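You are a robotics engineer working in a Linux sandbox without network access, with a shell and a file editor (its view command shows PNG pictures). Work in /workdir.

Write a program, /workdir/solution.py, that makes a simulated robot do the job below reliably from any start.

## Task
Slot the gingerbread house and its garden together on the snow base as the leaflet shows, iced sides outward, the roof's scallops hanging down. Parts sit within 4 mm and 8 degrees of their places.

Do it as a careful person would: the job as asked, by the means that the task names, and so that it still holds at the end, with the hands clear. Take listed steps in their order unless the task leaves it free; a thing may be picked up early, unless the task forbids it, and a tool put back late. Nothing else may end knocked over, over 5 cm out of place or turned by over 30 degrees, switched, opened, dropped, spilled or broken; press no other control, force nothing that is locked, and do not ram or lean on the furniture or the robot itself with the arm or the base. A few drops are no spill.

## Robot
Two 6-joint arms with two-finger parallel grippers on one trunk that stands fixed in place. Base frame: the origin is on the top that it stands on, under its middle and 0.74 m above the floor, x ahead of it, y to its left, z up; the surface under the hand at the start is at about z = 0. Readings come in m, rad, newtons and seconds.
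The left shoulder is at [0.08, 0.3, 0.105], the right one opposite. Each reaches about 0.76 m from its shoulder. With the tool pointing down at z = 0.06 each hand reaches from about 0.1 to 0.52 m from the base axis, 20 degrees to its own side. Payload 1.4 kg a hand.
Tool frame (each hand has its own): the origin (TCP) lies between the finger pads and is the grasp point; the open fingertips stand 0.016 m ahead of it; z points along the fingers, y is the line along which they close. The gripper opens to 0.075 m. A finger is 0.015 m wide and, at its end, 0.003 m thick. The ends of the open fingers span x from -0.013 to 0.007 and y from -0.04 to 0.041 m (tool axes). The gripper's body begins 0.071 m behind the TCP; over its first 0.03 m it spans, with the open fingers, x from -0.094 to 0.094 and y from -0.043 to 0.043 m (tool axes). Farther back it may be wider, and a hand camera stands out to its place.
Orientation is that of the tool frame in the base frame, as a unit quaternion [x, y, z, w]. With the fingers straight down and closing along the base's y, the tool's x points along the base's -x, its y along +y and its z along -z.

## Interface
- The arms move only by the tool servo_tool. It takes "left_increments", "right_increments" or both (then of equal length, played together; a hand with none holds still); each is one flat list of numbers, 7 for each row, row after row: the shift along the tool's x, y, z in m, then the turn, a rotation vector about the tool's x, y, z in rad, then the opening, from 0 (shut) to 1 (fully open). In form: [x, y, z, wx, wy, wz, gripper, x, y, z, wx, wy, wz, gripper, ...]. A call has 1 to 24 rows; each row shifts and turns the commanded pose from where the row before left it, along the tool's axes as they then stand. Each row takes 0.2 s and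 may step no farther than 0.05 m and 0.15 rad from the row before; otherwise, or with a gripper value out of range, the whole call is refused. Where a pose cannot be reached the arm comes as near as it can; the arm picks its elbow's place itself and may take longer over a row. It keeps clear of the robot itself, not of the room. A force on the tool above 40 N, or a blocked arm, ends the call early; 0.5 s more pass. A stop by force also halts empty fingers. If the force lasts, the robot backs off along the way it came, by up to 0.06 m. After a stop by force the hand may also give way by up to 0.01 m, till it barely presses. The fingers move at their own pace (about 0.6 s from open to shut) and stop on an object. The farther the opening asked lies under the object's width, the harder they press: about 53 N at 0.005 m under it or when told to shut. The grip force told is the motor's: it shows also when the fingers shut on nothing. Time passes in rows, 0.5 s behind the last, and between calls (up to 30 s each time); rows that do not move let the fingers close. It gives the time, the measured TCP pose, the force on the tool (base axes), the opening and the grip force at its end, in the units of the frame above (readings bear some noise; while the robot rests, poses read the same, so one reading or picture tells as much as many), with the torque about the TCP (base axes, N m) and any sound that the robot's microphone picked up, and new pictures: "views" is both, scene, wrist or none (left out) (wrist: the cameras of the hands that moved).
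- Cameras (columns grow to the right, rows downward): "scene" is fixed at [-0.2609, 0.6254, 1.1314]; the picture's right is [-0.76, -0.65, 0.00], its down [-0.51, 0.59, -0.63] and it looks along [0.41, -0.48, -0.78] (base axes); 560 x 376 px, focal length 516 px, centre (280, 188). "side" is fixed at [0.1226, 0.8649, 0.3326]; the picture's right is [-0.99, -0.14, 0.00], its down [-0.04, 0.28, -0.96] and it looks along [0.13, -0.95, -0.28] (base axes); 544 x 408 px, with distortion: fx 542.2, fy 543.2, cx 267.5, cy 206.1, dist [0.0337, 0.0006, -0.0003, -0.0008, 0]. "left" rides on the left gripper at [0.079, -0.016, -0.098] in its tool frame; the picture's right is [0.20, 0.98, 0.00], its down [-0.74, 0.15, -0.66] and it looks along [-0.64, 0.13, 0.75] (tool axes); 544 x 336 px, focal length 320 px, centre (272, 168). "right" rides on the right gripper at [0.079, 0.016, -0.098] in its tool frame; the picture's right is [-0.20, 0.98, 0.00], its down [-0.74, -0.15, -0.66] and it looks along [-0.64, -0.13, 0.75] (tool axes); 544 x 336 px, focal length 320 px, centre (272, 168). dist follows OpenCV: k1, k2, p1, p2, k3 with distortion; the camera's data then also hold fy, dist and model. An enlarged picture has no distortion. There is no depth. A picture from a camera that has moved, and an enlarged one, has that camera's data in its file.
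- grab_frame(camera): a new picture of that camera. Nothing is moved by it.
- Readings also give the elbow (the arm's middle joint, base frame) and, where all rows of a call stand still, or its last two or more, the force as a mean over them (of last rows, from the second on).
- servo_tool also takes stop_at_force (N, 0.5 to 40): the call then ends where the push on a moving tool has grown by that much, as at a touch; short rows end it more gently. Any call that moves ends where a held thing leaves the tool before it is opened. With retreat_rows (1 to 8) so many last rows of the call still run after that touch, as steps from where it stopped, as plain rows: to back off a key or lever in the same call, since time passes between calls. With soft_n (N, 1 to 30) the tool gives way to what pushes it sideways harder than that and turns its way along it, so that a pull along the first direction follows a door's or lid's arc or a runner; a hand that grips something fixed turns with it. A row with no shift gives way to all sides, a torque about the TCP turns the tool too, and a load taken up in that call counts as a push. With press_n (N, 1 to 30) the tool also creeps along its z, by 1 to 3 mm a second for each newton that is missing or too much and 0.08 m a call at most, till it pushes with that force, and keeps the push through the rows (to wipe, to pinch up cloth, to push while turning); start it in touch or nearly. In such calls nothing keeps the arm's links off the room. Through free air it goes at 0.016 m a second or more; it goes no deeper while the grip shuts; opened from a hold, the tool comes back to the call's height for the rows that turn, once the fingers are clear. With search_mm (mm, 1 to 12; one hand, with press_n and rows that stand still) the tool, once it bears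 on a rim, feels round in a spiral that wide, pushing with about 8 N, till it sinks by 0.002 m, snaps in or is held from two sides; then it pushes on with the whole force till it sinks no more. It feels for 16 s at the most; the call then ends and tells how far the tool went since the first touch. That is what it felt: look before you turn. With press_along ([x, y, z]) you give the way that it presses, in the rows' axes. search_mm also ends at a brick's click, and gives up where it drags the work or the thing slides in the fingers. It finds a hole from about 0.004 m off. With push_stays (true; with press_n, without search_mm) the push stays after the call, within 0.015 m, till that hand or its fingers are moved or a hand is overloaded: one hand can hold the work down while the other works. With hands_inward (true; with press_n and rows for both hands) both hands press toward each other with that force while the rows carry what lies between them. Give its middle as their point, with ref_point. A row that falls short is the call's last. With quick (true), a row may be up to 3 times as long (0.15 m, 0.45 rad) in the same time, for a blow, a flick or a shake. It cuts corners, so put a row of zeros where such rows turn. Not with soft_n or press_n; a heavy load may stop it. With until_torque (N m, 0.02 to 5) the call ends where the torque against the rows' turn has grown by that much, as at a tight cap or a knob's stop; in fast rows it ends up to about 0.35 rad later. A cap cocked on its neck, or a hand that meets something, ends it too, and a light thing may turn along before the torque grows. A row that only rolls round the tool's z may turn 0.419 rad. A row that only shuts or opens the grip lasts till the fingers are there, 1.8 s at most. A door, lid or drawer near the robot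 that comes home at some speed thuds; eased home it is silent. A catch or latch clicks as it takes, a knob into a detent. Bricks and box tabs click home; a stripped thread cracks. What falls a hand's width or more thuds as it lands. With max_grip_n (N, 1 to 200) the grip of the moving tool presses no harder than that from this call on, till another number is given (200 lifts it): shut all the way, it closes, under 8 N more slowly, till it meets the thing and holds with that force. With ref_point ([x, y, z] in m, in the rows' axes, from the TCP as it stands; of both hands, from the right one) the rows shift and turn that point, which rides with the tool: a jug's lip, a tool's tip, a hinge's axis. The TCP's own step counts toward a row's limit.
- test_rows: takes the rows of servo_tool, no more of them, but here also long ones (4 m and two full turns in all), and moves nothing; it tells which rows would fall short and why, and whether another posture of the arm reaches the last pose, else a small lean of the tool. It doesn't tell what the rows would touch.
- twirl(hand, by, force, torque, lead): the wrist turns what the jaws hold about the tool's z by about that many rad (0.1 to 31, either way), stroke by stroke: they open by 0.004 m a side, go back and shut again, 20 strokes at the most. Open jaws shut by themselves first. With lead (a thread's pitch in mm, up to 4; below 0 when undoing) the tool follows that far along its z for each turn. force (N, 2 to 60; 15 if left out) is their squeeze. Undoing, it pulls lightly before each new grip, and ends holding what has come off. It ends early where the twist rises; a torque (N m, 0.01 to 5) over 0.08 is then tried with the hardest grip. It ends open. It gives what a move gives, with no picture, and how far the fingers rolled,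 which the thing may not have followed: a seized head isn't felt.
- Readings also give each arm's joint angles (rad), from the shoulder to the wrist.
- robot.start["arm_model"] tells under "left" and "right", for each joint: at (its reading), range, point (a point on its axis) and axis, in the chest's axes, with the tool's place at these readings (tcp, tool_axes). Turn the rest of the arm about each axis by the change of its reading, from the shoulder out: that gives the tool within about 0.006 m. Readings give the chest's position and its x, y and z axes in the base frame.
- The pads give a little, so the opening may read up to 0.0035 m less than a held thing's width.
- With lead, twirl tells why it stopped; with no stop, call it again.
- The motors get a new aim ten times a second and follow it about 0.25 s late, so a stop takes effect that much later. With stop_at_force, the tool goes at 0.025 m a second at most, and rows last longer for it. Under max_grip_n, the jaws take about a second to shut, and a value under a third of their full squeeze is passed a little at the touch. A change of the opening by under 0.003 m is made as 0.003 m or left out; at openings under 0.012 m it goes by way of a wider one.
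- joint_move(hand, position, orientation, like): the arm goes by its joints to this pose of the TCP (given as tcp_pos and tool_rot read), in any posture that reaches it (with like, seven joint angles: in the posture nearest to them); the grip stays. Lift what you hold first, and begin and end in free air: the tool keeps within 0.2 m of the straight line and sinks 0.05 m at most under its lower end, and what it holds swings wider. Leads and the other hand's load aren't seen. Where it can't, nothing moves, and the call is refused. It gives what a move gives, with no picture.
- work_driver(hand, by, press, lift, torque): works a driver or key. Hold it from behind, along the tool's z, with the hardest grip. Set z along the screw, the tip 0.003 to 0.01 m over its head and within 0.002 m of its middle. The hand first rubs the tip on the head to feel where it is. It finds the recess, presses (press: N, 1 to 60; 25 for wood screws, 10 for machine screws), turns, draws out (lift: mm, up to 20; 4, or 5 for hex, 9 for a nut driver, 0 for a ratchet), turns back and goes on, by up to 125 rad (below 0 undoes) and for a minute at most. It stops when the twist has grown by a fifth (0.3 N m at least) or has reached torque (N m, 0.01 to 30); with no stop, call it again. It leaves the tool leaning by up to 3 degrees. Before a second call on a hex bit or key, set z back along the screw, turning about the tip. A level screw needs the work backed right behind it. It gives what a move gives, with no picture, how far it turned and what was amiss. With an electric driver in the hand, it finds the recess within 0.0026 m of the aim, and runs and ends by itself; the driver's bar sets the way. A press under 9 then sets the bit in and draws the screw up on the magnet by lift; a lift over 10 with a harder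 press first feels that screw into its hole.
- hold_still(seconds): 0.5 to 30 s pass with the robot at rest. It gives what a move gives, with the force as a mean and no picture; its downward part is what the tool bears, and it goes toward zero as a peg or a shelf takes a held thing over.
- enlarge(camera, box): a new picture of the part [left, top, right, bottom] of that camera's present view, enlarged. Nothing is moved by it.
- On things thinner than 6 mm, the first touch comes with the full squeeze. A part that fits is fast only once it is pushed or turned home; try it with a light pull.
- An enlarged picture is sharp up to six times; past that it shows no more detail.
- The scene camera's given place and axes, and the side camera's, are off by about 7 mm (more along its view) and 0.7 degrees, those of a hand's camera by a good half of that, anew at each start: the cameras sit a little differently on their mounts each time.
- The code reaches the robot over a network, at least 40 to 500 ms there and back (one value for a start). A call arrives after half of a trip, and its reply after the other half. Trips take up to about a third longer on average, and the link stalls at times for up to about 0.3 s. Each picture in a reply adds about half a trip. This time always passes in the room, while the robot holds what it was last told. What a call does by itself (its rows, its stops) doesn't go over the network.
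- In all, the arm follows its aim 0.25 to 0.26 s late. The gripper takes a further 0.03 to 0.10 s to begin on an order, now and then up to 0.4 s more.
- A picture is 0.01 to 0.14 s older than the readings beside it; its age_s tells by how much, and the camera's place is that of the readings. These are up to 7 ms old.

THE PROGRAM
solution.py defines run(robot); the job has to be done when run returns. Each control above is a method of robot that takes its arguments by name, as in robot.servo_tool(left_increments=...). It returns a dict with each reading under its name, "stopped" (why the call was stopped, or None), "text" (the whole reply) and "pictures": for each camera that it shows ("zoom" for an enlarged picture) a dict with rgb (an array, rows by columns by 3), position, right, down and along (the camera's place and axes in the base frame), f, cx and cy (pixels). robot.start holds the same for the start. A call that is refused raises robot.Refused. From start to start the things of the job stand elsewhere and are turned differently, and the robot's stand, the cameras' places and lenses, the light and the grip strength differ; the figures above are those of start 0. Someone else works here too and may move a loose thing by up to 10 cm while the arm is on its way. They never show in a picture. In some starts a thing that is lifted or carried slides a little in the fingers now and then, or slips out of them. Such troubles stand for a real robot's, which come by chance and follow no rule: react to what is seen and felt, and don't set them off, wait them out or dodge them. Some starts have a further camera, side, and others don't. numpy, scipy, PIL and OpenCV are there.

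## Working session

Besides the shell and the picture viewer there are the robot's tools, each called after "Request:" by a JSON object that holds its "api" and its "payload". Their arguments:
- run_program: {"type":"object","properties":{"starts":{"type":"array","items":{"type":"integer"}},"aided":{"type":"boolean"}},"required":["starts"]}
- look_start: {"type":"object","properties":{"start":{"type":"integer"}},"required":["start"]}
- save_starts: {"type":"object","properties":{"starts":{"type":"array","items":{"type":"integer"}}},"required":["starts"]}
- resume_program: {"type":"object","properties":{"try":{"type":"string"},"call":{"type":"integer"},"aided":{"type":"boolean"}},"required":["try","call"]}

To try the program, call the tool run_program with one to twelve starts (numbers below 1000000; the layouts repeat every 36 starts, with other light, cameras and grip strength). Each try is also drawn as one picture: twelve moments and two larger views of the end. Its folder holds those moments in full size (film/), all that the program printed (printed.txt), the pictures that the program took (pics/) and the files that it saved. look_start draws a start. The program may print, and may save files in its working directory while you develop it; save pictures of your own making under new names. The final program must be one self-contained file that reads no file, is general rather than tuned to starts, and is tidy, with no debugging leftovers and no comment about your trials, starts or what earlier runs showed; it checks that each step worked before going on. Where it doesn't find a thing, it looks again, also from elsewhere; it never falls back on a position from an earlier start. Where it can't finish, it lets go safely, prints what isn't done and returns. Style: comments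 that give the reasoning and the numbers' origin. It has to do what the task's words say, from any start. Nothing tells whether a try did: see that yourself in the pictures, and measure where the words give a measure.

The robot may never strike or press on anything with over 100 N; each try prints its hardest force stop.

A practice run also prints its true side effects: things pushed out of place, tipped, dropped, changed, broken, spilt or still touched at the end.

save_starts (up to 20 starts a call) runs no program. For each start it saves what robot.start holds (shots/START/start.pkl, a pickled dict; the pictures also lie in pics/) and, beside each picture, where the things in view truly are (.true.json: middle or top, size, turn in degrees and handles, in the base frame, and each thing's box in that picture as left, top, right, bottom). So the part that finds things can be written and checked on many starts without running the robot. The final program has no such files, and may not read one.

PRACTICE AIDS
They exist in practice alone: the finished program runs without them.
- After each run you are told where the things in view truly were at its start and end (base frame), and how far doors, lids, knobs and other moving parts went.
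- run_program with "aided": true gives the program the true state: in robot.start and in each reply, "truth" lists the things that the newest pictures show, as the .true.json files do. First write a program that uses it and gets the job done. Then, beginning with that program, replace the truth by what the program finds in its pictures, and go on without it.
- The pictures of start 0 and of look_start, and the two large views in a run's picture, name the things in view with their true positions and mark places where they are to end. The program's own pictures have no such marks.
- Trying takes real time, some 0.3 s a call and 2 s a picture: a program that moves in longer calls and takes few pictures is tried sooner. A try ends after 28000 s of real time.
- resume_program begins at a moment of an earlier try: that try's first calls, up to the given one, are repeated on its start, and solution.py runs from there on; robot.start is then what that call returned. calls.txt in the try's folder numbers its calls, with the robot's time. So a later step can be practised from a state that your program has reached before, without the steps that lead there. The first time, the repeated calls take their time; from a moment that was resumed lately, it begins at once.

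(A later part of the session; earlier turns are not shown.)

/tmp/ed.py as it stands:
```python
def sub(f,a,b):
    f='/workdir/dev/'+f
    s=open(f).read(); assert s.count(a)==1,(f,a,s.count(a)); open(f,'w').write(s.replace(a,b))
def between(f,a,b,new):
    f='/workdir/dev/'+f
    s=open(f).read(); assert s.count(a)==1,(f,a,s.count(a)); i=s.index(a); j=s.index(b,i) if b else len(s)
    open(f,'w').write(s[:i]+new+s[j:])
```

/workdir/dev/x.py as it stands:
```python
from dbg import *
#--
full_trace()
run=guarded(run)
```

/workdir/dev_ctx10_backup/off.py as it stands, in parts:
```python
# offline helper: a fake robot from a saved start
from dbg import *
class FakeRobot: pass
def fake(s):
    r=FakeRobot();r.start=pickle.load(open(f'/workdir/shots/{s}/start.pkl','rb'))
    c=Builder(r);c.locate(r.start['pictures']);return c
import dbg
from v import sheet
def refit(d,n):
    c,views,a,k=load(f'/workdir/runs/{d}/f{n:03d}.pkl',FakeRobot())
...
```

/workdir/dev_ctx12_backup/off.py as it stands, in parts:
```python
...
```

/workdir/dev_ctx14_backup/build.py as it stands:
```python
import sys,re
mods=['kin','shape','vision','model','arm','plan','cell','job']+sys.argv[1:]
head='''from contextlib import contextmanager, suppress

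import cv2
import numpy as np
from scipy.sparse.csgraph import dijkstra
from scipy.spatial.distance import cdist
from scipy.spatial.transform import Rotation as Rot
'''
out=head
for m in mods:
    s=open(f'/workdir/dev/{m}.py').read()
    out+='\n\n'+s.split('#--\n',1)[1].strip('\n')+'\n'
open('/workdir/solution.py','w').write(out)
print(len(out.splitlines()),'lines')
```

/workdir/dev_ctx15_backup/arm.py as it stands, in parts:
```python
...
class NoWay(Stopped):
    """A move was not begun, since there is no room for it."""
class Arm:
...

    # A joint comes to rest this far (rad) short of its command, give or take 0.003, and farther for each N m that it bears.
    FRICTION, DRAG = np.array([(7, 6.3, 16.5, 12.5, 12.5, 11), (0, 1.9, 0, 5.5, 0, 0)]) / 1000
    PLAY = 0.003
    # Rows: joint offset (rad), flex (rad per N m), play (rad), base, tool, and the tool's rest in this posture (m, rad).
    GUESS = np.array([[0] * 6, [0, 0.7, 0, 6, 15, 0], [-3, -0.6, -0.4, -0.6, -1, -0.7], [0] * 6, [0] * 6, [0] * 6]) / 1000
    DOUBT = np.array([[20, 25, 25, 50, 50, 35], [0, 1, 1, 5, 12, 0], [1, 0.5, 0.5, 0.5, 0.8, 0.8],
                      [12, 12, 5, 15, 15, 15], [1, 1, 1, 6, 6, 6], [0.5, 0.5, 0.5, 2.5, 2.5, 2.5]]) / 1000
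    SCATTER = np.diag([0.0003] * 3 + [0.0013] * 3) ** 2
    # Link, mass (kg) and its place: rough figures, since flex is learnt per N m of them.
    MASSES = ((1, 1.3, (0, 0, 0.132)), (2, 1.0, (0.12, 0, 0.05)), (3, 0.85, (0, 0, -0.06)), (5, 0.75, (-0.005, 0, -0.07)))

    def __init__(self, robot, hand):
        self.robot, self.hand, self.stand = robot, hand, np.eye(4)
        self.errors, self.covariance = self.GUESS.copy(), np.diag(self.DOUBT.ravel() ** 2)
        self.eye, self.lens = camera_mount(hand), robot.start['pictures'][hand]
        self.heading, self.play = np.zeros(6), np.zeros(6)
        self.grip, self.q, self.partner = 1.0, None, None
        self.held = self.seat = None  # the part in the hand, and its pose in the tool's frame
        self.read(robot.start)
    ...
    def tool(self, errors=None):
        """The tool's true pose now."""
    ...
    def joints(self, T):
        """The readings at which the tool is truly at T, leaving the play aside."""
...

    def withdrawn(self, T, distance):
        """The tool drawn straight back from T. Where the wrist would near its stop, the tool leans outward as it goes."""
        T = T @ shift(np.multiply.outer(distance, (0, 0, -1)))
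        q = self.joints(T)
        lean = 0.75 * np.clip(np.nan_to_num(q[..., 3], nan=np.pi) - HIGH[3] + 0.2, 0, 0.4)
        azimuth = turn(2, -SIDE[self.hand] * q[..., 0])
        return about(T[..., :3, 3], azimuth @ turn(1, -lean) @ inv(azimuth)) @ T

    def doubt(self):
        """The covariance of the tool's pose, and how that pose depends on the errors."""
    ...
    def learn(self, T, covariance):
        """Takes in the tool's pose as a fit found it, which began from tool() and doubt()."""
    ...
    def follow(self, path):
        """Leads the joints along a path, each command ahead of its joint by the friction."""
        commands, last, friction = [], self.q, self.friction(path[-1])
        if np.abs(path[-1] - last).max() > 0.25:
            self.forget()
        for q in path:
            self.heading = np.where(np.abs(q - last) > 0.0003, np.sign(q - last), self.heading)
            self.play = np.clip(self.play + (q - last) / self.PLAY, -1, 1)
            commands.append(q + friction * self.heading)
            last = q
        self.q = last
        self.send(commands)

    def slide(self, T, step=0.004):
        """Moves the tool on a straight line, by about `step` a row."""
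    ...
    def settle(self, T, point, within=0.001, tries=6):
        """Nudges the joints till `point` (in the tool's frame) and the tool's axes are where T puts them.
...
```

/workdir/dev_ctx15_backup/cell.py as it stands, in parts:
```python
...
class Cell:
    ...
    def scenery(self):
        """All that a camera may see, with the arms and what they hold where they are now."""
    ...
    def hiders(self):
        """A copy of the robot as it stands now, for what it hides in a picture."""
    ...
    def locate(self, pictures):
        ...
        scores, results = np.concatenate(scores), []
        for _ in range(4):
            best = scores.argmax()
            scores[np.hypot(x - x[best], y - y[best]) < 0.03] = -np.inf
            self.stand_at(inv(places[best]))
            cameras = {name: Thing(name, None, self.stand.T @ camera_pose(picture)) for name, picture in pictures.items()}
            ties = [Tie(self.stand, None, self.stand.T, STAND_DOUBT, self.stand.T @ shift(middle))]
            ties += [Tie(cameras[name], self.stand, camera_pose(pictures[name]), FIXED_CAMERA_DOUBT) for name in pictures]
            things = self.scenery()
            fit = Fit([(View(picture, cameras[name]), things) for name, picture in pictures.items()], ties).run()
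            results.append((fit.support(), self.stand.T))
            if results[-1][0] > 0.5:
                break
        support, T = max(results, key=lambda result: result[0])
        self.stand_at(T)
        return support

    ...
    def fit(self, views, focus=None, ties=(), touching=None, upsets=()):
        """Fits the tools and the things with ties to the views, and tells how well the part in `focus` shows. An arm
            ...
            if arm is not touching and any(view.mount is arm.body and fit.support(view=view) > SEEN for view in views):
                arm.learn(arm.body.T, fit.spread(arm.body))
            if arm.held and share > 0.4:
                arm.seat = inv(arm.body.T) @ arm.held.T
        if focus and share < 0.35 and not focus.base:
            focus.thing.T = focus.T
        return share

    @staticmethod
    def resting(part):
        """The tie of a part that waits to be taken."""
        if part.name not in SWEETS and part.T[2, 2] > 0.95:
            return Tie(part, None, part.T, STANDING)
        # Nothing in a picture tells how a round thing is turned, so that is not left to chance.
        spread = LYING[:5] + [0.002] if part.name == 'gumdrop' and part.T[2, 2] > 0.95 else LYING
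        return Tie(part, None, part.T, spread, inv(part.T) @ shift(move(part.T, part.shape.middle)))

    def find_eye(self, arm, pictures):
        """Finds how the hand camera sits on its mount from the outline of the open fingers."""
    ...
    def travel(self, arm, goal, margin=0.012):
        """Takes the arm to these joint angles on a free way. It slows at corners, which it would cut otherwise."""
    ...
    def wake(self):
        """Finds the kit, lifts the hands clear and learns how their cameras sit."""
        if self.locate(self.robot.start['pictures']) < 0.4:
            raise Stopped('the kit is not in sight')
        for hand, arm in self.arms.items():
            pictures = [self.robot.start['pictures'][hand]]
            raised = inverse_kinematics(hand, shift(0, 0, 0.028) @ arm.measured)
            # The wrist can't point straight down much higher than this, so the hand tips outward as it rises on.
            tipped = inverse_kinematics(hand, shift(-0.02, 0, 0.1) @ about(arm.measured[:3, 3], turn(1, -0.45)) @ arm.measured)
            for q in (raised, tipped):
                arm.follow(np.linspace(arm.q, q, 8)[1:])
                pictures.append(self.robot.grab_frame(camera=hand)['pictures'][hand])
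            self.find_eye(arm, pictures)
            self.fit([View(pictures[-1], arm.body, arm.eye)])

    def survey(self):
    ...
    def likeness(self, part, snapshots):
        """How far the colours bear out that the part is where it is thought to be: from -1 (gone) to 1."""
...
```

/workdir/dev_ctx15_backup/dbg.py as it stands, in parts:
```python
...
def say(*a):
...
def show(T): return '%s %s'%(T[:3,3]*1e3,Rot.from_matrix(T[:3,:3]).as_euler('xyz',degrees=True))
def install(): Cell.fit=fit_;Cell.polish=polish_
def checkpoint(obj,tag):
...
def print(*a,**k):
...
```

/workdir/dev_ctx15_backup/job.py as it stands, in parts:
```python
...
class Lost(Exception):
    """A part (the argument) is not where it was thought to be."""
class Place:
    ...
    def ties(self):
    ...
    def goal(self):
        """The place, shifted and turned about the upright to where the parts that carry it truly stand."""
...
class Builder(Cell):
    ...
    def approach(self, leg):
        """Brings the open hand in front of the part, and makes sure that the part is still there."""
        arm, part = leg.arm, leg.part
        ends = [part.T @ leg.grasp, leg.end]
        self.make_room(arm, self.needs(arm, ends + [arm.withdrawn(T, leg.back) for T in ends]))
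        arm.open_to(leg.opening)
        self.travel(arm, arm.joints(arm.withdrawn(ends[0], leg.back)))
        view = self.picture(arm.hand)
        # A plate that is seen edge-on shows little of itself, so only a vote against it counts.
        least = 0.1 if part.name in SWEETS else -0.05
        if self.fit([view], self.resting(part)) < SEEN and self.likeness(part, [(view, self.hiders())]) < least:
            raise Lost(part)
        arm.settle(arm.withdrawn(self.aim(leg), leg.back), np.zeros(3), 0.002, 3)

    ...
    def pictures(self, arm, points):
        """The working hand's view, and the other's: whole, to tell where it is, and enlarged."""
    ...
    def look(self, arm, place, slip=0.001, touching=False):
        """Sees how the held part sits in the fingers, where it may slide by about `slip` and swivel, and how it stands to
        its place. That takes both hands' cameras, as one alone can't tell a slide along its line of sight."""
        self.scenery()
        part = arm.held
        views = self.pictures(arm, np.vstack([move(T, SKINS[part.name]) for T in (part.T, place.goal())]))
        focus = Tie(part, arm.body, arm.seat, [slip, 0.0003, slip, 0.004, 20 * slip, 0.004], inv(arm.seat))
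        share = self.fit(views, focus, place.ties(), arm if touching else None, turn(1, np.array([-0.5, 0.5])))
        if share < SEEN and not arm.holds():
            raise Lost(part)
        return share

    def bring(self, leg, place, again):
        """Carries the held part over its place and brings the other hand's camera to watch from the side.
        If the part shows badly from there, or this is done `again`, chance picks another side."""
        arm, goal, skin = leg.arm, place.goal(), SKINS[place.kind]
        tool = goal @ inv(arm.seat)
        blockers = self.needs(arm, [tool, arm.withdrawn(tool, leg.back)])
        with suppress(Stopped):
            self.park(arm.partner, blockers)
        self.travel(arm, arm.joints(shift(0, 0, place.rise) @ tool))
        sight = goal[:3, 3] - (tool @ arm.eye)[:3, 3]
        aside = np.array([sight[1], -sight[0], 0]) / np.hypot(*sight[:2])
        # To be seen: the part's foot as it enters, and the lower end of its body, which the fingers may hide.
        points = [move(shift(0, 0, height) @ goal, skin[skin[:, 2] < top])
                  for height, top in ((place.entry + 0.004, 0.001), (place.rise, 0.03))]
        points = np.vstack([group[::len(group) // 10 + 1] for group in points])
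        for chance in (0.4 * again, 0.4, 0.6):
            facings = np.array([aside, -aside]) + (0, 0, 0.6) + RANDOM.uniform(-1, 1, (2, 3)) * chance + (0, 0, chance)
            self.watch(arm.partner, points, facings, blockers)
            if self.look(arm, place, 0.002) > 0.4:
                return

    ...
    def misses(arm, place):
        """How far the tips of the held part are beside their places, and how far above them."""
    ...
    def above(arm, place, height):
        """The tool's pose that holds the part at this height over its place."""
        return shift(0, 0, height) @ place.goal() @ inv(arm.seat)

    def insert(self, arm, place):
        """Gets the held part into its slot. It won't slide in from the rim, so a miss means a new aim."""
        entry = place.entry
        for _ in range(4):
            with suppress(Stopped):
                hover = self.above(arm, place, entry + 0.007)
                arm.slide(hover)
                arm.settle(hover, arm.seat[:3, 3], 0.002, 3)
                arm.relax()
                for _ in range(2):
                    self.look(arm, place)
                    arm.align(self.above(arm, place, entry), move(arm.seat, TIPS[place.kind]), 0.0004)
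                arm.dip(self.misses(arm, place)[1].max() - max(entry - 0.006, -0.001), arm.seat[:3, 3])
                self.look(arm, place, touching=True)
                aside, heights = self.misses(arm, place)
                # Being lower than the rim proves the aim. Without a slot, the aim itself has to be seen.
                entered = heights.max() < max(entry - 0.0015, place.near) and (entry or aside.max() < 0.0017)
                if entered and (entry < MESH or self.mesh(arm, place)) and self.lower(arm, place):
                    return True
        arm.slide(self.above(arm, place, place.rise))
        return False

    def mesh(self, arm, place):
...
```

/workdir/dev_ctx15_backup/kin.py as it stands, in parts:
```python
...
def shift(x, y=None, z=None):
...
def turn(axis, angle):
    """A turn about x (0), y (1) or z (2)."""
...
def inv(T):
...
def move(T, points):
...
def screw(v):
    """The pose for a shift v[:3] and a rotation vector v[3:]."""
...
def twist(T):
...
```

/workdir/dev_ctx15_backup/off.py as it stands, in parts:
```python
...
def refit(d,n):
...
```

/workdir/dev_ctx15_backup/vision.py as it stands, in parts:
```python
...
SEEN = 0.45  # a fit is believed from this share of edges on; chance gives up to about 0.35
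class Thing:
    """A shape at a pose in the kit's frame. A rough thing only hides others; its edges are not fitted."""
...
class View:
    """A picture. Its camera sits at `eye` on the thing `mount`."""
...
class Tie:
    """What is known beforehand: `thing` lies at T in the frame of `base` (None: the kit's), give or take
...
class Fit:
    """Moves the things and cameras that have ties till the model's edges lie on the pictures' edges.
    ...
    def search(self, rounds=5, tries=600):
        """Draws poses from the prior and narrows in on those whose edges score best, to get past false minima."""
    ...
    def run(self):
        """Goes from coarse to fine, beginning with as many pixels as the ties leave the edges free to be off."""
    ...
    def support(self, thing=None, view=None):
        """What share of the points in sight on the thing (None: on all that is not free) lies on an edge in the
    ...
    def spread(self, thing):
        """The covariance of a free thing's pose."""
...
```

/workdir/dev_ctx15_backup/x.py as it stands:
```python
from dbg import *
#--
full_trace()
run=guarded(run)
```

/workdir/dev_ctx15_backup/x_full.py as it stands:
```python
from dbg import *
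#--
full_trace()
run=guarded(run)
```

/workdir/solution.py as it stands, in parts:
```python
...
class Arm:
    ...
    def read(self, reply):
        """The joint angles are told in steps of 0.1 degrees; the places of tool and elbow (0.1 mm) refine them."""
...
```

```bash
cd /workdir; python3 - <<'E'
import glob,re
for f in sorted(glob.glob('runs/0[56]*/log.txt')):
    if f<'runs/057': continue
    L=[l for l in open(f,errors='ignore')]
    for i,l in enumerate(L):
        if '> likeness' in l:
            nxt=[x for x in L[i+1:i+4] if 'approach' in x]
            if nxt:
                prev=[x for x in L[max(0,i-4):i] if '] fit' in x]
                fin=[x for x in L[i:i+400] if '> find' in x][:1] if '!' in nxt[0] else []
                g=lambda s:re.sub(' +',' ',s.strip())
                print(f[5:-8],g(l).split('(0)')[1][:34],'L',g(l).split()[-1],'LOST' if '!' in nxt[0] else 'ok',re.sub(r'.*fit (\d+) \S+ \S+ share (\S+) \| \w+ f\d+ (\S+).*',r'fit\1 sh\2 sup\3',g(prev[-1])) if prev else '', '->'+g(fin[0]).split(')')[1][:30] if fin else '')
E
```

```text
058_start10  roof [240.6 249.8 12. ] [ 0. -0.2 L -0.00 ok fit74 sh0.41 sup0.81 
058_start10  roof [240.7 249.6 12. ] [-0. -0.5 L -0.01 ok fit75 sh0.38 sup0.81 
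058_start10  roof [240.7 249.6 12. ] [-0. -0.5 L 0.01 ok fit76 sh0.33 sup0.78 
058_start10  gumdrop [ 245. -340. 9.] [ 0. 0.  L 0.43 ok fit111 sh0.25 sup0.81 
058_start10  gumdrop [ 279.2 -199.6 8.9] [-0.  L -0.36 LOST fit118 sh0.04 sup0.65 -> gumdrop [ 262.4 -259. 8.6] [ 
058_start10  gumdrop [418.8 389.8 9. ] [-0.1 - L 0.35 ok fit136 sh0.40 sup0.77 
058_start10  chimney [ 372.7 -316. 9.2] [ 0.5  L 0.29 ok fit156 sh0.39 sup0.68 
058_start10  stick [ 385. -344.7 12. ] [-0. -0 L 0.21 ok fit169 sh0.39 sup0.80 
058_start10  fence [ 239.6 -155.1 12. ] [ 0. 1 L 0.16 ok fit201 sh0.39 sup0.93 
058_start11  roof [239.7 249.2 12. ] [ 0.1 -0. L -0.04 ok fit72 sh0.43 sup0.85 
058_start11  gumdrop [ 271.2 -270.3 8.6] [ -0. L 0.38 ok fit94 sh0.36 sup0.74 
058_start11  gumdrop [ 245. -340. 9.] [ 0. 0.  L 0.25 ok fit107 sh0.31 sup0.81 
058_start12  roof [310. 250. 12.] [0. 0. 0.] - L -0.02 ok fit74 sh0.34 sup0.84 
058_start12  gumdrop [ 319.2 -342.8 8.6] [ -0. L 0.24 ok fit96 sh0.35 sup0.79 
058_start12  gumdrop [ 309.5 -340.4 9. ] [ 0.  L 0.29 ok fit109 sh0.40 sup0.83 
058_start12  chimney [ 280.9 -342.5 8.6] [ 0.4 L 0.34 ok fit116 sh0.44 sup0.84 
058_start8  roof [239.9 249.7 12. ] [ 0.1 -0. L -0.00 ok fit79 sh0.44 sup0.80 
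058_start8  gumdrop [ 269.9 -345. 8.7] [ -0.  L 0.27 ok fit108 sh0.43 sup0.66 
058_start8  fence [ 239.8 -155.1 12. ] [ 0. 1 L 0.20 ok fit154 sh0.42 sup0.89 
061_start13  roof [240. 250. 12.] [0. 0. 0.] - L -0.01 ok fit76 sh0.30 sup0.81 
061_start13  gumdrop [ 303.1 -301.4 8.8] [ -0. L 0.34 ok fit98 sh0.40 sup0.79 
061_start13  gumdrop [ 489. -304.3 8.7] [ 0. - L 0.38 ok fit105 sh0.44 sup0.68 
061_start13  stick [ 385. -345. 12.] [0. 0. 0. L 0.18 ok fit128 sh0.34 sup0.80 
061_start14  roof [309.9 250.8 12. ] [-0.1 -0. L -0.02 ok fit71 sh0.35 sup0.82 
061_start14  gumdrop [ 281.9 -368.7 9.2] [-0.1 L -0.43 LOST fit93 sh0.00 sup0.81 -> gumdrop [ 333.1 -324.2 9.1] [
061_start14  gumdrop [ 333.1 -324.2 9.1] [ -0. L 0.42 ok fit99 sh0.34 sup0.80 
061_start14  gumdrop [ 310. -340. 9.] [ 0. 0.  L 0.28 ok fit112 sh0.32 sup0.87 
061_start15  roof [310. 250. 12.] [0. 0. 0.] - L -0.03 ok fit75 sh0.27 sup0.84 
061_start15  gumdrop [ 245.3 -339.4 9. ] [-0.  L 0.33 ok fit110 sh0.36 sup0.74 
061_start17  gumdrop [ 361.3 -136. 8.4] [-0. 0 L -0.42 LOST fit89 sh0.00 sup0.76 -> gumdrop [ 360.4 -204.4 8.9] [
061_start17  stick [ 455. -345. 12.] [0. 0.1 0 L 0.12 ok fit122 sh0.41 sup0.68 
061_start17  tree [ 320. -155. 12.] [0. 0. 0.] L 0.03 ok fit136 sh0.31 sup0.86 
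061_start18  roof [310. 250. 12.] [0. 0. 0.] - L -0.02 ok fit85 sh0.32 sup0.85 
061_start18  stick [ 385.1 -345.2 12. ] [0. 0. L 0.14 ok fit120 sh0.41 sup0.73 
061_start3  gumdrop [ 331.3 -291.9 8.8] [ 0.1 L 0.24 ok fit101 sh0.36 sup0.75 
061_start3  chimney [ 367.9 -223.1 8.6] [ 0.1 L -0.35 LOST fit123 sh0.04 sup0.84 -> chimney [ 355.4 -261.3 9.1] [
061_start3  man [ 319.8 -240.1 12. ] [-0. 0.2 L 0.20 ok fit159 sh0.45 sup0.83 
063_start18  gumdrop [ 321.5 -339.8 17.9] [-10 L 0.40 ok fit7 sh0.44 sup0.69 
063_start18  gumdrop [ 320.5 -340. 15.2] [ -1. L 0.49 ok fit23 sh0.44 sup0.78 
063_start18  stick [ 385.1 -345.2 12. ] [0. 0. L 0.17 ok fit48 sh0.40 sup0.73 
064_start0  roof [310. 250. 12.] [0. 0. 0.] - L -0.00 ok fit74 sh0.30 sup0.85 
064_start0  chimney [ 291.1 -402.7 9.9] [ 5.8 L -0.06 LOST fit122 sh0.00 sup0.94 -> chimney [ 222.7 -451.8 9.8] [
064_start13  roof [310. 250. 12.] [0. 0. 0.] - L -0.01 ok fit72 sh0.25 sup0.85 
064_start13  stick [ 385. -344.7 12. ] [-0. -0 L 0.19 ok fit122 sh0.41 sup0.80 
064_start15  roof [310. 250. 12.] [0. 0. 0.] - L -0.02 ok fit69 sh0.25 sup0.85 
064_start18  roof [310. 250. 12.] [0. 0. 0.] - L -0.02 ok fit85 sh0.34 sup0.85 
064_start18  gumdrop [ 321. -340.4 17.6] [ 14. L 0.39 ok fit113 sh0.44 sup0.67 
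064_start18  gumdrop [ 186.2 -353.9 8.5] [ 8.3 L 0.44 ok fit125 sh0.45 sup0.89 
064_start18  ridge [397.7 26.3 133. ] [ 0.2 -0 L 0.01 ok fit240 sh0.36 sup0.68 
064_start19  gumdrop [ 368.6 -154.2 9. ] [-0.  L 0.46 ok fit109 sh0.10 sup0.77 
064_start19  tree [ 319.9 -155.3 12. ] [0. 0.3 L 0.08 ok fit145 sh0.38 sup0.84 
064_start19  man [ 320.5 -240.5 12. ] [-0. -0. L 0.19 ok fit152 sh0.43 sup0.86 
064_start19  fence [ 239.8 -155.2 12. ] [-0. 0 L 0.16 ok fit162 sh0.36 sup0.91 
064_start3  chimney [ 368.1 -223.3 8.9] [ 0.4 L 0.15 ok fit119 sh0.33 sup0.75 
064_start3  man [ 319.7 -240.1 12. ] [-0. 0.3 L 0.21 ok fit151 sh0.42 sup0.87 
066_start38  gumdrop [ 286.8 -248. 9. ] [ 0. 0 L 0.06 LOST fit143 sh0.39 sup0.67 -> gumdrop [ 351.3 -187.3 9. ] [
066_start38  gumdrop [ 353.1 -186.7 9.1] [ 0.1 L 0.44 ok fit152 sh0.45 sup0.66 
066_start38  gumdrop [ 288.2 -248. 9. ] [-0. - L -0.12 LOST fit164 sh0.31 sup0.65 -> gumdrop [ 288.1 -247.3 9.5] [
066_start38  gumdrop [ 288.1 -247.3 9.5] [-0.4 L -0.10 LOST fit170 sh0.33 sup0.63 -> gumdrop [ 287.8 -247. 9.5] [-
066_start38  gumdrop [ 287.5 -247.6 9.5] [-0.4 L 0.28 ok fit176 sh0.42 sup0.71 
066_start41  gumdrop [ 343.5 -332.9 9. ] [ -0. L 0.47 ok fit101 sh0.44 sup0.77 
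066_start41  gumdrop [ 292.8 -240.2 9. ] [-0.  L 0.10 LOST fit120 sh0.43 sup0.69 -> gumdrop [ 293.1 -239.8 9. ] [
066_start41  gumdrop [ 245.2 -339.2 9. ] [-2.1 L 0.46 ok fit135 sh0.38 sup0.77 
066_start41  gumdrop [ 236.7 -340.1 8.9] [-1.1 L 0.03 LOST fit142 sh0.00 sup0.75 -> gumdrop [ 244.2 -339.7 9. ] [
066_start41  fence [ 240. -155. 12.] [0. 0. 0. L 0.16 ok fit189 sh0.29 sup0.88 
066_start42  roof [240.2 249.9 12. ] [ 0. -0.4 L -0.02 ok fit74 sh0.41 sup0.82 
066_start42  chimney [ 452.4 -310.1 9. ] [ 0.  L -0.37 LOST fit110 sh0.06 sup0.60 -> chimney [ 360.1 -307. 8.9] [ 
066_start42  fence [ 240. -155. 12.] [0. 0. 0. L 0.17 ok fit200 sh0.30 sup0.91 
066_start42  ridge [397.6 12.2 133.7] [-0.7 -0 L -0.02 ok fit335 sh0.41 sup0.63 
066_start42  gumdrop [429. 16.2 145.4] [-41.3  L 0.00 LOST fit346 sh0.22 sup0.77 -> gumdrop [425.3 23.2 141.3] [ 
066_start42  gumdrop [425.3 23.2 141.3] [ 0. - L -0.08 LOST fit352 sh0.31 sup0.78 -> gumdrop [425.4 23. 141.3] [ 0
066_start42  gumdrop [425.4 23. 141.3] [ 0.1 - L -0.04 LOST fit358 sh0.32 sup0.73 -> gumdrop [425.5 23.5 141.3] [ 
066_start42  gumdrop [425.5 23.5 141.3] [ 0.1  L -0.04 LOST fit364 sh0.26 sup0.78 -> gumdrop [425.7 24.3 141.3] [ 
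066_start42  gumdrop [425.7 24.3 141.3] [ 0.2  L -0.04 LOST fit370 sh0.21 sup0.76 -> gumdrop [426. 25.2 141.3] [ 0
066_start42  gumdrop [ 279.4 -187.3 17.6] [ 43 L 0.39 ok fit395 sh0.37 sup0.60 
066_start42  chimney [398.9 12.7 140.6] [0.4 0 L 0.07 LOST fit403 sh0.08 sup0.27 -> chimney [398.9 12.7 140.6] [0
066_start43  gumdrop [ 235.3 -339.1 9. ] [-1.3 L 0.01 LOST fit104 sh0.00 sup0.83 -> gumdrop [ 245.4 -339.9 9. ] [
066_start43  gumdrop [ 276. -183.2 9. ] [ -0.  L -0.49 LOST fit111 sh0.00 sup0.73 -> gumdrop [ 245.2 -340. 9. ] [ 
066_start43  gumdrop [ 235.3 -339. 9. ] [-1.3  L -0.48 LOST fit123 sh0.00 sup0.84 -> gumdrop [ 295.4 -243.7 9. ] [
066_start43  fence [ 240.5 -155.2 12. ] [ 0. - L 0.17 ok fit201 sh0.40 sup0.88 
066_start52  tree [ 320. -154.6 12. ] [-0. 0.2 L 0.08 ok fit143 sh0.43 sup0.84 
066_start52  fence [ 239.7 -155. 12. ] [0. 0.9 L 0.17 ok fit161 sh0.43 sup0.91 
```

```bash
mkdir -p /tmp/k; cat > /tmp/k6.py <<'E'
import sys,warnings,glob,re;sys.path.insert(0,'/workdir/dev');warnings.simplefilter('ignore')
from off import *
cv2.setNumThreads(1)
ASTRAY=np.diag([.003]*3+[.025]*3)**2
tot=0
for f in sorted(glob.glob('/workdir/runs/06[46]*/log.txt')):
    d=f.split('/')[-2];place=''
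    for l in open(f):
        if '=====' in l: place=l.split('=====')[1].strip()
        m=re.search(r'\] fit (\d+) ([\d.]+)s',l)
        if not m: continue
        tot+=1
        sup={}
        for h,s in re.findall(r'\| (left|right) f\d+ ([\d.]+)',l): sup[h]=max(sup.get(h,0),float(s))
        for h,s in sup.items():
            if s<.45:
                n=int(m.group(1))
                try: c,views,a,k=refit(d,n)
                except Exception as e: print(d,n,e);continue
                arm=c.arms[h];v=[x for x in views if x.mount is arm.body][-1];part=a[0].thing if a[0] else None
                things=[Thing(t.name,t.shape,t.T,t.rough or t is part or t is arm.held) for t in c.scenery()]
                out=[]
                fresh=arm.covariance[30,30]>0.99*.0005**2
                for extra in (0,ASTRAY):
                    arm.body.T=T0=arm.tool()
                    t0=time.time();ft=Fit([(v,things)],[Tie(arm.body,None,T0,arm.doubt()[0]+extra)]).run()
                    tw=twist(inv(T0)@arm.body.T)*1e3
                    out.append('%.2f n%d %.0fmm %.0fmr %.1fs'%(ft.support(),len(ft.probes[0].px),np.linalg.norm(tw[:3]),np.linalg.norm(tw[3:]),time.time()-t0))
                print(d[1:3]+d[9:],n,place[:10],h[0],'F' if fresh else '-','H' if arm.held else '-','T' if len(a)>2 and a[2] is arm else '-',s,'|',out[0],'|',out[1],flush=True)
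print(tot)
E
cd /workdir/dev; OMP_NUM_THREADS=1 timeout 560 python3 /tmp/k6.py 2>&1 | head -120
```

```text
640 76 left roof r F H - 0.2 | 0.48 n53 0mm 0mr 0.1s | 0.55 n60 1mm 15mr 0.1s
640 77 left roof r F H - 0 | 0.63 n57 0mm 1mr 0.1s | 0.64 n56 0mm 3mr 0.1s
640 78 left roof r F H - 0 | 0.59 n41 1mm 1mr 0.1s | 0.54 n47 1mm 6mr 0.1s
640 79 left roof r F H T 0 | 0.55 n39 1mm 0mr 0.1s | 0.61 n36 1mm 7mr 0.1s
6413 38 window gab l F - - 0 | 0.00 n0 0mm 0mr 0.0s | 0.00 n0 0mm 0mr 0.0s
6413 39 window gab l F - - 0 | 0.00 n0 0mm 0mr 0.0s | 0.00 n0 0mm 0mr 0.0s
6413 40 window gab l F - - 0 | 0.00 n0 0mm 0mr 0.0s | 0.00 n0 0mm 0mr 0.0s
6413 41 window gab l F - - 0 | 0.00 n0 0mm 0mr 0.0s | 0.00 n0 0mm 0mr 0.0s
6413 42 window gab l F - - 0 | 0.00 n0 0mm 0mr 0.0s | 0.00 n0 0mm 0mr 0.0s
6415 72 left roof r - H - 0.33 | 0.41 n69 0mm 1mr 0.1s | 0.53 n72 1mm 4mr 0.1s
6415 74 left roof r - H T 0.31 | 0.50 n63 0mm 1mr 0.0s | 0.52 n64 1mm 3mr 0.1s
6415 156 left fence l F - - 0 | 0.00 n0 0mm 0mr 0.0s | 0.00 n0 0mm 0mr 0.0s
6415 157 left fence l F - - 0 | 0.00 n0 0mm 0mr 0.0s | 0.00 n0 0mm 0mr 0.0s
6415 158 left fence l F - - 0 | 0.00 n0 0mm 0mr 0.0s | 0.00 n0 0mm 0mr 0.0s
6415 159 left fence l F - - 0 | 0.00 n0 0mm 0mr 0.0s | 0.00 n0 0mm 0mr 0.0s
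6415 160 left fence l F - - 0 | 0.00 n0 0mm 0mr 0.0s | 0.00 n0 0mm 0mr 0.0s
6415 161 left fence l F - - 0 | 0.00 n0 0mm 0mr 0.0s | 0.00 n0 0mm 0mr 0.0s
6415 162 left fence l F - - 0 | 0.00 n0 0mm 0mr 0.0s | 0.00 n0 0mm 0mr 0.0s
6415 163 left fence l F - - 0 | 0.00 n0 0mm 0mr 0.0s | 0.00 n0 0mm 0mr 0.0s
6418 54 window gab r - H - 0.44 | 0.44 n403 0mm 1mr 0.0s | 0.54 n405 2mm 5mr 0.1s
6418 55 window gab r - H - 0.42 | 0.40 n397 0mm 1mr 0.0s | 0.50 n393 2mm 3mr 0.1s
6418 56 window gab r - H T 0.42 | 0.38 n384 0mm 1mr 0.0s | 0.48 n381 1mm 10mr 0.1s
6418 207 left fence l F - - 0 | 0.00 n0 0mm 0mr 0.0s | 0.00 n0 0mm 0mr 0.0s
6418 208 left fence l F - - 0 | 0.00 n0 0mm 0mr 0.0s | 0.00 n0 0mm 0mr 0.0s
6418 209 left fence l F - - 0 | 0.00 n0 0mm 0mr 0.0s | 0.00 n0 0mm 0mr 0.0s
6418 210 left fence l F - - 0 | 0.00 n0 0mm 0mr 0.0s | 0.00 n0 0mm 0mr 0.0s
6418 211 left fence l F - - 0 | 0.00 n0 0mm 0mr 0.0s | 0.00 n0 0mm 0mr 0.0s
6418 212 left fence l F - - 0 | 0.00 n0 0mm 0mr 0.0s | 0.00 n0 0mm 0mr 0.0s
6419 42 window gab l F - - 0 | 0.00 n0 0mm 0mr 0.0s | 0.00 n0 0mm 0mr 0.0s
6419 43 window gab l F - - 0 | 0.00 n0 0mm 0mr 0.0s | 0.00 n0 0mm 0mr 0.0s
6419 44 window gab l F - - 0 | 0.00 n0 0mm 0mr 0.0s | 0.00 n0 0mm 0mr 0.0s
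6419 45 window gab l F - - 0 | 0.00 n0 0mm 0mr 0.0s | 0.00 n0 0mm 0mr 0.0s
643 39 window gab l F - - 0 | 0.00 n0 0mm 0mr 0.0s | 0.00 n0 0mm 0mr 0.0s
643 40 window gab l F - - 0 | 0.00 n0 0mm 0mr 0.0s | 0.00 n0 0mm 0mr 0.0s
643 41 window gab l F - - 0 | 0.00 n0 0mm 0mr 0.0s | 0.00 n0 0mm 0mr 0.0s
643 42 window gab l F - - 0 | 0.00 n0 0mm 0mr 0.0s | 0.00 n0 0mm 0mr 0.0s
643 128 left stick l F - - 0 | 0.00 n0 0mm 0mr 0.0s | 0.00 n0 0mm 0mr 0.0s
643 129 left stick l F - - 0 | 0.00 n0 0mm 0mr 0.0s | 0.00 n0 0mm 0mr 0.0s
6638 1  l F - - 0 | 0.00 n0 0mm 0mr 0.0s | 0.00 n0 0mm 0mr 0.0s
6638 8  r F - - 0.12 | 0.12 n493 3mm 3mr 0.1s | 0.60 n476 25mm 97mr 0.2s
6638 9  r F - - 0.19 | 0.19 n464 4mm 12mr 0.1s | 0.21 n463 4mm 29mr 0.2s
6638 11  r F - - 0.2 | 0.18 n482 4mm 21mr 0.1s | 0.79 n477 16mm 90mr 0.2s
6638 12  r F - - 0.1 | 0.11 n474 7mm 28mr 0.1s | 0.17 n467 7mm 59mr 0.2s
6638 13 left wall r F - - 0.07 | 0.07 n481 2mm 3mr 0.1s | 0.61 n476 20mm 91mr 0.2s
6638 14 left wall r F - - 0.11 | 0.13 n466 2mm 9mr 0.1s | 0.49 n470 16mm 75mr 0.2s
6638 17 left wall r F - - 0.24 | 0.24 n463 2mm 6mr 0.1s | 0.66 n471 7mm 48mr 0.2s
6638 18 left wall r F - - 0.05 | 0.05 n439 1mm 4mr 0.0s | 0.78 n396 9mm 25mr 0.1s
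6638 21 left wall r F - - 0.28 | 0.28 n465 2mm 4mr 0.0s | 0.54 n465 4mm 31mr 0.2s
6638 22 left wall r F - - 0.26 | 0.27 n487 8mm 40mr 0.1s | 0.80 n492 12mm 56mr 0.2s
6638 24 left wall r F - - 0.3 | 0.30 n470 2mm 11mr 0.0s | 0.81 n484 8mm 23mr 0.2s
6638 32 left wall r F - - 0.11 | 0.11 n469 2mm 4mr 0.1s | 0.63 n450 11mm 56mr 0.2s
6638 40 left wall r F - - 0.25 | 0.25 n480 0mm 3mr 0.0s | 0.74 n488 7mm 13mr 0.2s
6638 42 left wall r F - - 0.37 | 0.37 n482 2mm 9mr 0.0s | 0.81 n482 7mm 15mr 0.2s
6638 58 left wall r F - - 0.22 | 0.22 n498 1mm 6mr 0.0s | 0.53 n495 12mm 39mr 0.2s
6638 59 left wall r F - - 0.21 | 0.21 n498 1mm 5mr 0.0s | 0.54 n494 12mm 39mr 0.2s
6638 61 left wall r F - - 0.15 | 0.15 n412 2mm 6mr 0.1s | 0.44 n386 8mm 52mr 0.1s
6638 62 left wall r F - - 0.14 | 0.14 n462 2mm 1mr 0.0s | 0.49 n462 8mm 51mr 0.2s
6638 64 left wall r F - - 0.12 | 0.12 n462 2mm 3mr 0.0s | 0.50 n459 8mm 50mr 0.2s
6638 65 left wall r F - - 0.09 | 0.09 n462 1mm 3mr 0.0s | 0.49 n463 8mm 50mr 0.2s
6638 83 window gab r - - - 0.33 | 0.28 n343 1mm 4mr 0.0s | 0.46 n337 1mm 26mr 0.1s
6641 2  r F - - 0.43 | 0.43 n89 19mm 60mr 0.1s | 0.41 n89 19mm 62mr 0.1s
6641 41 window gab r F - - 0.33 | 0.31 n276 1mm 5mr 0.0s | 0.79 n246 8mm 10mr 0.1s
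6641 42 window gab l F - - 0 | 0.00 n0 0mm 0mr 0.0s | 0.00 n0 0mm 0mr 0.0s
6641 43 window gab l F - - 0 | 0.00 n0 0mm 0mr 0.0s | 0.00 n0 0mm 0mr 0.0s
6641 44 window gab l F - - 0 | 0.00 n0 0mm 0mr 0.0s | 0.00 n0 0mm 0mr 0.0s
6641 45 window gab l F - - 0 | 0.00 n0 0mm 0mr 0.0s | 0.00 n0 0mm 0mr 0.0s
6641 46 window gab l F - - 0 | 0.00 n0 0mm 0mr 0.0s | 0.00 n0 0mm 0mr 0.0s
6641 47 window gab l F - - 0 | 0.00 n0 0mm 0mr 0.0s | 0.00 n0 0mm 0mr 0.0s
6641 48 window gab l F - - 0 | 0.00 n0 0mm 0mr 0.0s | 0.00 n0 0mm 0mr 0.0s
6641 49 window gab l F - - 0 | 0.00 n0 0mm 0mr 0.0s | 0.00 n0 0mm 0mr 0.0s
6641 50 window gab l F - - 0 | 0.00 n0 0mm 0mr 0.0s | 0.00 n0 0mm 0mr 0.0s
6641 51 window gab l F - - 0 | 0.00 n0 0mm 0mr 0.0s | 0.00 n0 0mm 0mr 0.0s
6641 82 left roof r F H - 0.18 | 0.37 n78 1mm 1mr 0.1s | 0.49 n76 2mm 11mr 0.1s
6641 83 left roof r F H - 0.2 | 0.48 n85 1mm 1mr 0.1s | 0.53 n83 2mm 9mr 0.1s
6641 84 left roof r F H - 0.11 | 0.46 n79 1mm 1mr 0.1s | 0.47 n74 2mm 11mr 0.1s
6641 85 left roof r F H T 0.12 | 0.51 n65 1mm 1mr 0.1s | 0.53 n65 1mm 2mr 0.1s
6641 132 front gumd r F - - 0.21 | 0.21 n184 1mm 1mr 0.0s | 0.60 n232 8mm 13mr 0.1s
6641 133 front gumd l F - - 0.31 | 0.30 n327 1mm 2mr 0.1s | 0.30 n328 1mm 4mr 0.1s
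6641 134 front gumd l F - - 0.31 | 0.35 n244 1mm 2mr 0.1s | 0.36 n246 2mm 7mr 0.1s
6641 141 front gumd r F - - 0.24 | 0.23 n168 1mm 1mr 0.0s | 0.63 n233 8mm 15mr 0.1s
6642 38 window gab l F - - 0 | 0.00 n0 0mm 0mr 0.0s | 0.00 n0 0mm 0mr 0.0s
6642 39 window gab l F - - 0 | 0.00 n0 0mm 0mr 0.0s | 0.00 n0 0mm 0mr 0.0s
6642 40 window gab l F - - 0 | 0.00 n0 0mm 0mr 0.0s | 0.00 n0 0mm 0mr 0.0s
6642 41 window gab l F - - 0 | 0.00 n0 0mm 0mr 0.0s | 0.00 n0 0mm 0mr 0.0s
6642 42 window gab l F - - 0 | 0.00 n0 0mm 0mr 0.0s | 0.00 n0 0mm 0mr 0.0s
6642 43 window gab l F - - 0 | 0.00 n0 0mm 0mr 0.0s | 0.00 n0 0mm 0mr 0.0s
6642 44 window gab l F - - 0 | 0.00 n0 0mm 0mr 0.0s | 0.00 n0 0mm 0mr 0.0s
6642 45 window gab l F - - 0 | 0.00 n0 0mm 0mr 0.0s | 0.00 n0 0mm 0mr 0.0s
6642 76 left roof r F H - 0.4 | 0.58 n68 0mm 1mr 0.1s | 0.58 n68 1mm 7mr 0.1s
6642 78 left roof r - H - 0.2 | 0.54 n85 0mm 1mr 0.1s | 0.58 n83 0mm 3mr 0.1s
6642 79 left roof r - H T 0.44 | 0.65 n69 0mm 1mr 0.0s | 0.65 n63 0mm 5mr 0.1s
6642 378 front gumd r F - - 0.44 | 0.44 n477 0mm 3mr 0.1s | 0.45 n479 1mm 6mr 0.2s
6642 379 front gumd r F - - 0.29 | 0.29 n467 0mm 2mr 0.1s | 0.30 n464 1mm 6mr 0.2s
6642 380 front gumd r F - - 0.31 | 0.31 n472 0mm 1mr 0.1s | 0.30 n470 1mm 5mr 0.2s
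6642 397 front gumd r F H - 0.37 | 0.31 n418 0mm 3mr 0.1s | 0.34 n427 1mm 10mr 0.2s
6642 398 front gumd r F H - 0.38 | 0.33 n422 1mm 3mr 0.1s | 0.33 n425 1mm 6mr 0.2s
6642 399 front gumd r F H - 0.35 | 0.35 n429 1mm 3mr 0.1s | 0.33 n428 1mm 6mr 0.2s
6642 400 front gumd r F H - 0.37 | 0.33 n428 1mm 3mr 0.1s | 0.32 n432 1mm 5mr 0.2s
6642 401 front gumd r F H T 0.33 | 0.31 n430 0mm 2mr 0.1s | 0.32 n430 1mm 6mr 0.2s
6642 402 front gumd r F - - 0.42 | 0.37 n420 1mm 3mr 0.1s | 0.39 n417 2mm 5mr 0.2s
6642 403 chimney l F - - 0.27 | 0.25 n481 0mm 1mr 0.0s | 0.27 n482 4mm 8mr 0.2s
6642 404 chimney r F - - 0.39 | 0.39 n472 1mm 2mr 0.0s | 0.42 n476 3mm 15mr 0.2s
6642 405 chimney r F - - 0.3 | 0.30 n470 0mm 1mr 0.0s | 0.31 n475 2mm 6mr 0.2s
6642 464 right stic l F - - 0.43 | 0.43 n485 0mm 2mr 0.0s | 0.44 n484 1mm 4mr 0.2s
6642 466 right stic r F - - 0.42 | 0.42 n475 1mm 3mr 0.1s | 0.50 n471 2mm 11mr 0.2s
6642 472 right stic l F - - 0.4 | 0.40 n460 0mm 3mr 0.0s | 0.41 n471 0mm 6mr 0.2s
6642 473 right stic l F - - 0.39 | 0.39 n470 0mm 1mr 0.1s | 0.37 n474 1mm 3mr 0.2s
6643 38 window gab r F - - 0.32 | 0.34 n320 4mm 7mr 0.1s | 0.79 n257 8mm 7mr 0.1s
6643 39 window gab l F - - 0 | 0.00 n0 0mm 0mr 0.0s | 0.00 n0 0mm 0mr 0.0s
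6643 40 window gab l F - - 0 | 0.00 n0 0mm 0mr 0.0s | 0.00 n0 0mm 0mr 0.0s
6643 41 window gab l F - - 0 | 0.00 n0 0mm 0mr 0.0s | 0.00 n0 0mm 0mr 0.0s
6643 42 window gab l F - - 0 | 0.00 n0 0mm 0mr 0.0s | 0.00 n0 0mm 0mr 0.0s
6643 43 window gab l F - - 0 | 0.00 n0 0mm 0mr 0.0s | 0.00 n0 0mm 0mr 0.0s
6643 44 window gab l F - - 0 | 0.00 n0 0mm 0mr 0.0s | 0.00 n0 0mm 0mr 0.0s
6643 77 left roof r - H - 0.4 | 0.59 n64 0mm 0mr 0.0s | 0.60 n60 1mm 0mr 0.1s
6643 78 left roof r - H T 0.33 | 0.60 n63 0mm 1mr 0.0s | 0.57 n64 1mm 5mr 0.1s
6643 103 back gumdr r F - - 0.15 | 0.13 n141 1mm 2mr 0.0s | 0.56 n190 12mm 12mr 0.1s
6643 110 back gumdr r F - - 0.14 | 0.12 n144 2mm 2mr 0.0s | 0.56 n191 11mm 13mr 0.1s
6643 137 front gumd r F - - 0.14 | 0.13 n152 1mm 2mr 0.0s | 0.53 n203 11mm 4mr 0.1s
6643 141 front gumd l F - - 0.35 | 0.33 n477 1mm 5mr 0.0s | 0.64 n478 4mm 10mr 0.2s
```

```bash
cd /workdir/dev; cat > /tmp/e16.py <<'E'
import sys;sys.path.insert(0,'/tmp')
from ed import *
# 1. swivels
sub('job.py',"""        share = self.fit(views, focus, place.ties(), arm if touching else None, turn(1, np.array([-0.5, 0.5])))
""","""        # A stick is clamped too hard to swivel far, and is so plain that a search for that would find chance likenesses.
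        swivels = () if part.name == 'stick' else turn(1, np.array([-0.5, 0.5]))
        share = self.fit(views, focus, place.ties(), arm if touching else None, swivels)
""")
sub('job.py','''        """The tool's pose that holds the part at this height over its place."""
        return shift(0, 0, height) @ place.goal() @ inv(arm.seat)
''','''        """The tool's pose that holds the part at this height over its place. There is known to be room for the hand only
        as it was brought here, so a part that has swivelled far has to be brought anew."""
        T = shift(0, 0, height) @ place.goal() @ inv(arm.seat)
        if np.linalg.norm(twist(inv(arm.tool()) @ T)[3:]) > 0.2:
            raise NoWay('the part has swivelled')
        return T
''')
sub('job.py',"""        arm.slide(self.above(arm, place, place.rise))
        return False
""","""        arm.slide(shift(0, 0, place.rise - self.misses(arm, place)[1].min()) @ arm.tool())
        return False
""")
# 2. wake
sub('cell.py',"""            self.find_eye(arm, pictures)
            self.fit([View(pictures[-1], arm.body, arm.eye)])
""","""            self.find_eye(arm, pictures)
""")
# 3. astray
sub('cell.py','''        things = self.scenery()
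        scenes = [(view, things) for view in views]
        arms = [arm for arm in self.arms.values() if any(view.mount is arm.body for view in views)]
''','''        arms = {arm: view for view in views for arm in self.arms.values() if view.mount is arm.body}
        for arm, view in arms.items():
            if arm is not touching:
                self.regain(arm, view, focus and focus.thing)
        things = self.scenery()
        scenes = [(view, things) for view in views]
''')
sub('cell.py','''    @staticmethod
    def resting(part):''','''    def regain(self, arm, view, part):
        """In a few postures the tool lies up to 12 mm from where the arm's model has it. So a view that fits badly, leaving
        the part in question aside, is fitted with more doubt, and the model takes that in if it is clearly better."""
        things = [Thing(thing.name, thing.shape, thing.T, rough=True) if thing is part else thing for thing in self.scenery()]

        def fitted(doubt):
            arm.body.T = arm.tool()
            return Fit([(view, things)], [Tie(arm.body, None, arm.body.T, arm.doubt()[0] + doubt)]).run()
        usual = fitted(0).support()
        if usual < 0.4 and (wide := fitted(arm.ASTRAY)).support() > max(usual + 0.15, 0.5):
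            arm.covariance[30:, 30:] += arm.ASTRAY
            arm.learn(arm.body.T, wide.spread(arm.body))

    @staticmethod
    def resting(part):''')
sub('arm.py',"""    SCATTER = np.diag([0.0003] * 3 + [0.0013] * 3) ** 2
""","""    SCATTER = np.diag([0.0003] * 3 + [0.0013] * 3) ** 2
    ASTRAY = np.diag([0.003] * 3 + [0.025] * 3) ** 2  # the tool's rest in the few postures that the model gets wrong
    FAR = 0.25  # a joint that turns by more than this (rad) makes a new posture
""")
sub('arm.py',"""        if np.abs(path[-1] - last).max() > 0.25:
""","""        if np.abs(path[-1] - last).max() > self.FAR:
""")
sub('arm.py','''    def withdrawn(self, T, distance):''','''    def destination(self, T):
        """The same for the end of a move. In a new posture, the tool's rest in this one won't count."""
        q = self.joints(T)
        return self.joints(T @ screw(self.errors[5])) if np.abs(q - self.q).max() > self.FAR else q

    def withdrawn(self, T, distance):''')
sub('job.py',"self.travel(arm, arm.joints(arm.withdrawn(ends[0], leg.back)))","self.travel(arm, arm.destination(arm.withdrawn(ends[0], leg.back)))")
sub('job.py',"self.travel(arm, arm.joints(shift(0, 0, place.rise) @ tool))","self.travel(arm, arm.destination(shift(0, 0, place.rise) @ tool))")
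# 4. lost
between('job.py',"        # A plate that is seen edge-on shows little","            raise Lost(part)\n        arm.settle(arm.withdrawn","""        share = self.fit([view], self.resting(part))
        # A part that is half hidden, or seen edge-on, shows a few of its edges or of its colours. One that is gone shows neither.
        if share < SEEN and share + self.likeness(part, [(view, self.hiders())]) < 0.1:
""")
# debug harness: keep the pre-fits out of the list of main fits
sub('dbg.py',"""def install(): Cell.fit=fit_;Cell.polish=polish_""","""_regain=Cell.regain
def regain_(self,arm,*a):
    T=arm.tool();_regain(self,arm,*a);del FITS[:]
    d=twist(inv(T)@arm.tool())*1e3
    if np.abs(d).max()>1e-6: say('REGAIN',NF[0],arm.hand,d,'q',arm.q)
def install(): Cell.fit=fit_;Cell.polish=polish_;Cell.regain=regain_""")
E
python3 /tmp/e16.py; grep -n "def approach" -A16 job.py; cat > /tmp/k7.py <<'E'
import sys,warnings;sys.path.insert(0,'/workdir/dev');warnings.simplefilter('ignore')
from off import *
for d,n in [('066_start41',41),('066_start41',132),('066_start41',141),('066_start43',38),('066_start43',103),('066_start43',110),('066_start43',137),('066_start45',121),('066_start38',83),('066_start42',137),('066_start45',142),('066_start43',152)]:
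    c,views,a,k=refit(d,n);v=views[0];arm=c.arms[v.mount.name];T0=arm.tool();P0=a[0].thing.T.copy()
    if a[0].thing.name=='stick': a=a[:3]
    s=c.fit(views,*a,**k)
    print(d,n,a[0].thing.name,'share %.2f'%s,twist(inv(T0)@arm.tool())*1e3,show(P0),'->',show(a[0].thing.T))
E
OMP_NUM_THREADS=1 python3 /tmp/k7.py
```

```text
185:    def approach(self, leg):
186-        """Brings the open hand in front of the part, and makes sure that the part is still there."""
187-        arm, part = leg.arm, leg.part
188-        ends = [part.T @ leg.grasp, leg.end]
189-        self.make_room(arm, self.needs(arm, ends + [arm.withdrawn(T, leg.back) for T in ends]))
190-        arm.open_to(leg.opening)
191-        self.travel(arm, arm.destination(arm.withdrawn(ends[0], leg.back)))
192-        view = self.picture(arm.hand)
193-        share = self.fit([view], self.resting(part))
194-        # A part that is half hidden, or seen edge-on, shows a few of its edges or of its colours. One that is gone shows neither.
195-        if share < SEEN and share + self.likeness(part, [(view, self.hiders())]) < 0.1:
196-            raise Lost(part)
197-        arm.settle(arm.withdrawn(self.aim(leg), leg.back), np.zeros(3), 0.002, 3)
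198-
199-    @staticmethod
200-    def close(leg):
201-        """Closes the fingers with 3 to 7 N, as gingerbread may snap from about 9 N on. Tells whether the part is in them."""
066_start41 41 window share 0.64 [-0.8 -6.8  3.5 -8.5  4.8 -0.6] [ 474.6 -199.4   12. ] [-0.   0.3  0.1] -> [ 474.6 -198.5   12. ] [-0.1  0.3  0.4]
066_start41 132 gumdrop share 0.67 [  3.7  -6.3   3.5  -3.8  -7.3 -10.6] [ 245. -340.    9.] [ 0.  0. 45.] -> [ 244. -339.    9.] [-0.  0. 45.]
066_start41 141 gumdrop share 0.63 [  3.3  -6.5   3.2  -2.3  -8.  -12.2] [ 245. -340.    9.] [ 0.  0. 45.] -> [ 244.1 -339.8    9. ] [-0. -0. 45.]
066_start43 38 window share 0.65 [ 4.  -7.2  1.4 -0.4  4.3  4.4] [ 474.8 -200.    12. ] [0.  0.  0.2] -> [ 474.5 -200.6   12.1] [ 0.   1.2 -0.1]
066_start43 103 gumdrop share 0.63 [ 5.2 -6.3  8.2 -8.3 -7.1 -6.4] [ 245. -340.    9.] [ 0.  0. 45.] -> [ 245.1 -339.9    9. ] [-0. -0. 45.]
066_start43 110 gumdrop share 0.60 [ 5.2 -5.7  8.5 -9.8 -7.1 -6.7] [ 245.4 -339.9    9. ] [-0.  -0.1 45. ] -> [ 245.1 -339.9    9. ] [-0.  -0.1 45. ]
066_start43 137 gumdrop share 0.59 [ 4.6 -5.3  8.8 -4.5 -1.4 -2.7] [ 245. -340.    9.] [ 0.  0. 45.] -> [ 244.4 -340.     9. ] [-0. -0. 45.]
066_start45 121 chimney share 0.74 [ 0.  0. -0.  0.  0.  0.] [ 117. -344.   -0.] [   0.1   -0.  -144.5] -> [ 117.1 -344.9    0. ] [   0.2   -0.1 -144.1]
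066_start38 83 window share 0.52 [0. 0. 0. 0. 0. 0.] [ 475.4 -192.1   12.3] [-0.3  8.4 -1.1] -> [ 474.1 -192.7   12.4] [-0.2  9.1 -0.1]
066_start42 137 stick share 0.46 [0. 0. 0. 0. 0. 0.] [301.7  -2.8  16.4] [-2.   1.1 -0. ] -> [303.5  -3.2  17.8] [-2.8 -0.9 -0.1]
066_start45 142 stick share 0.40 [0. 0. 0. 0. 0. 0.] [301.1  -2.7  16.9] [-3.   1.7  0.1] -> [301.7  -1.6  17.4] [-2.7  1.6 -0.1]
066_start43 152 chimney share 0.57 [ 0.2 -0.  -0.   0.4 -0.6  0.4] [ 247.5 -358.9   25.8] [-130.4   89.1  -40.3] -> [ 247.2 -359.1   37.7] [-178.3   68.9  -88.3]
```

```bash
cd /workdir/dev; cp x_full.py x.py; python3 build.py dbg x; python3 -c "import ast;ast.parse(open('/workdir/solution.py').read())"
```

```text
2403 lines
```

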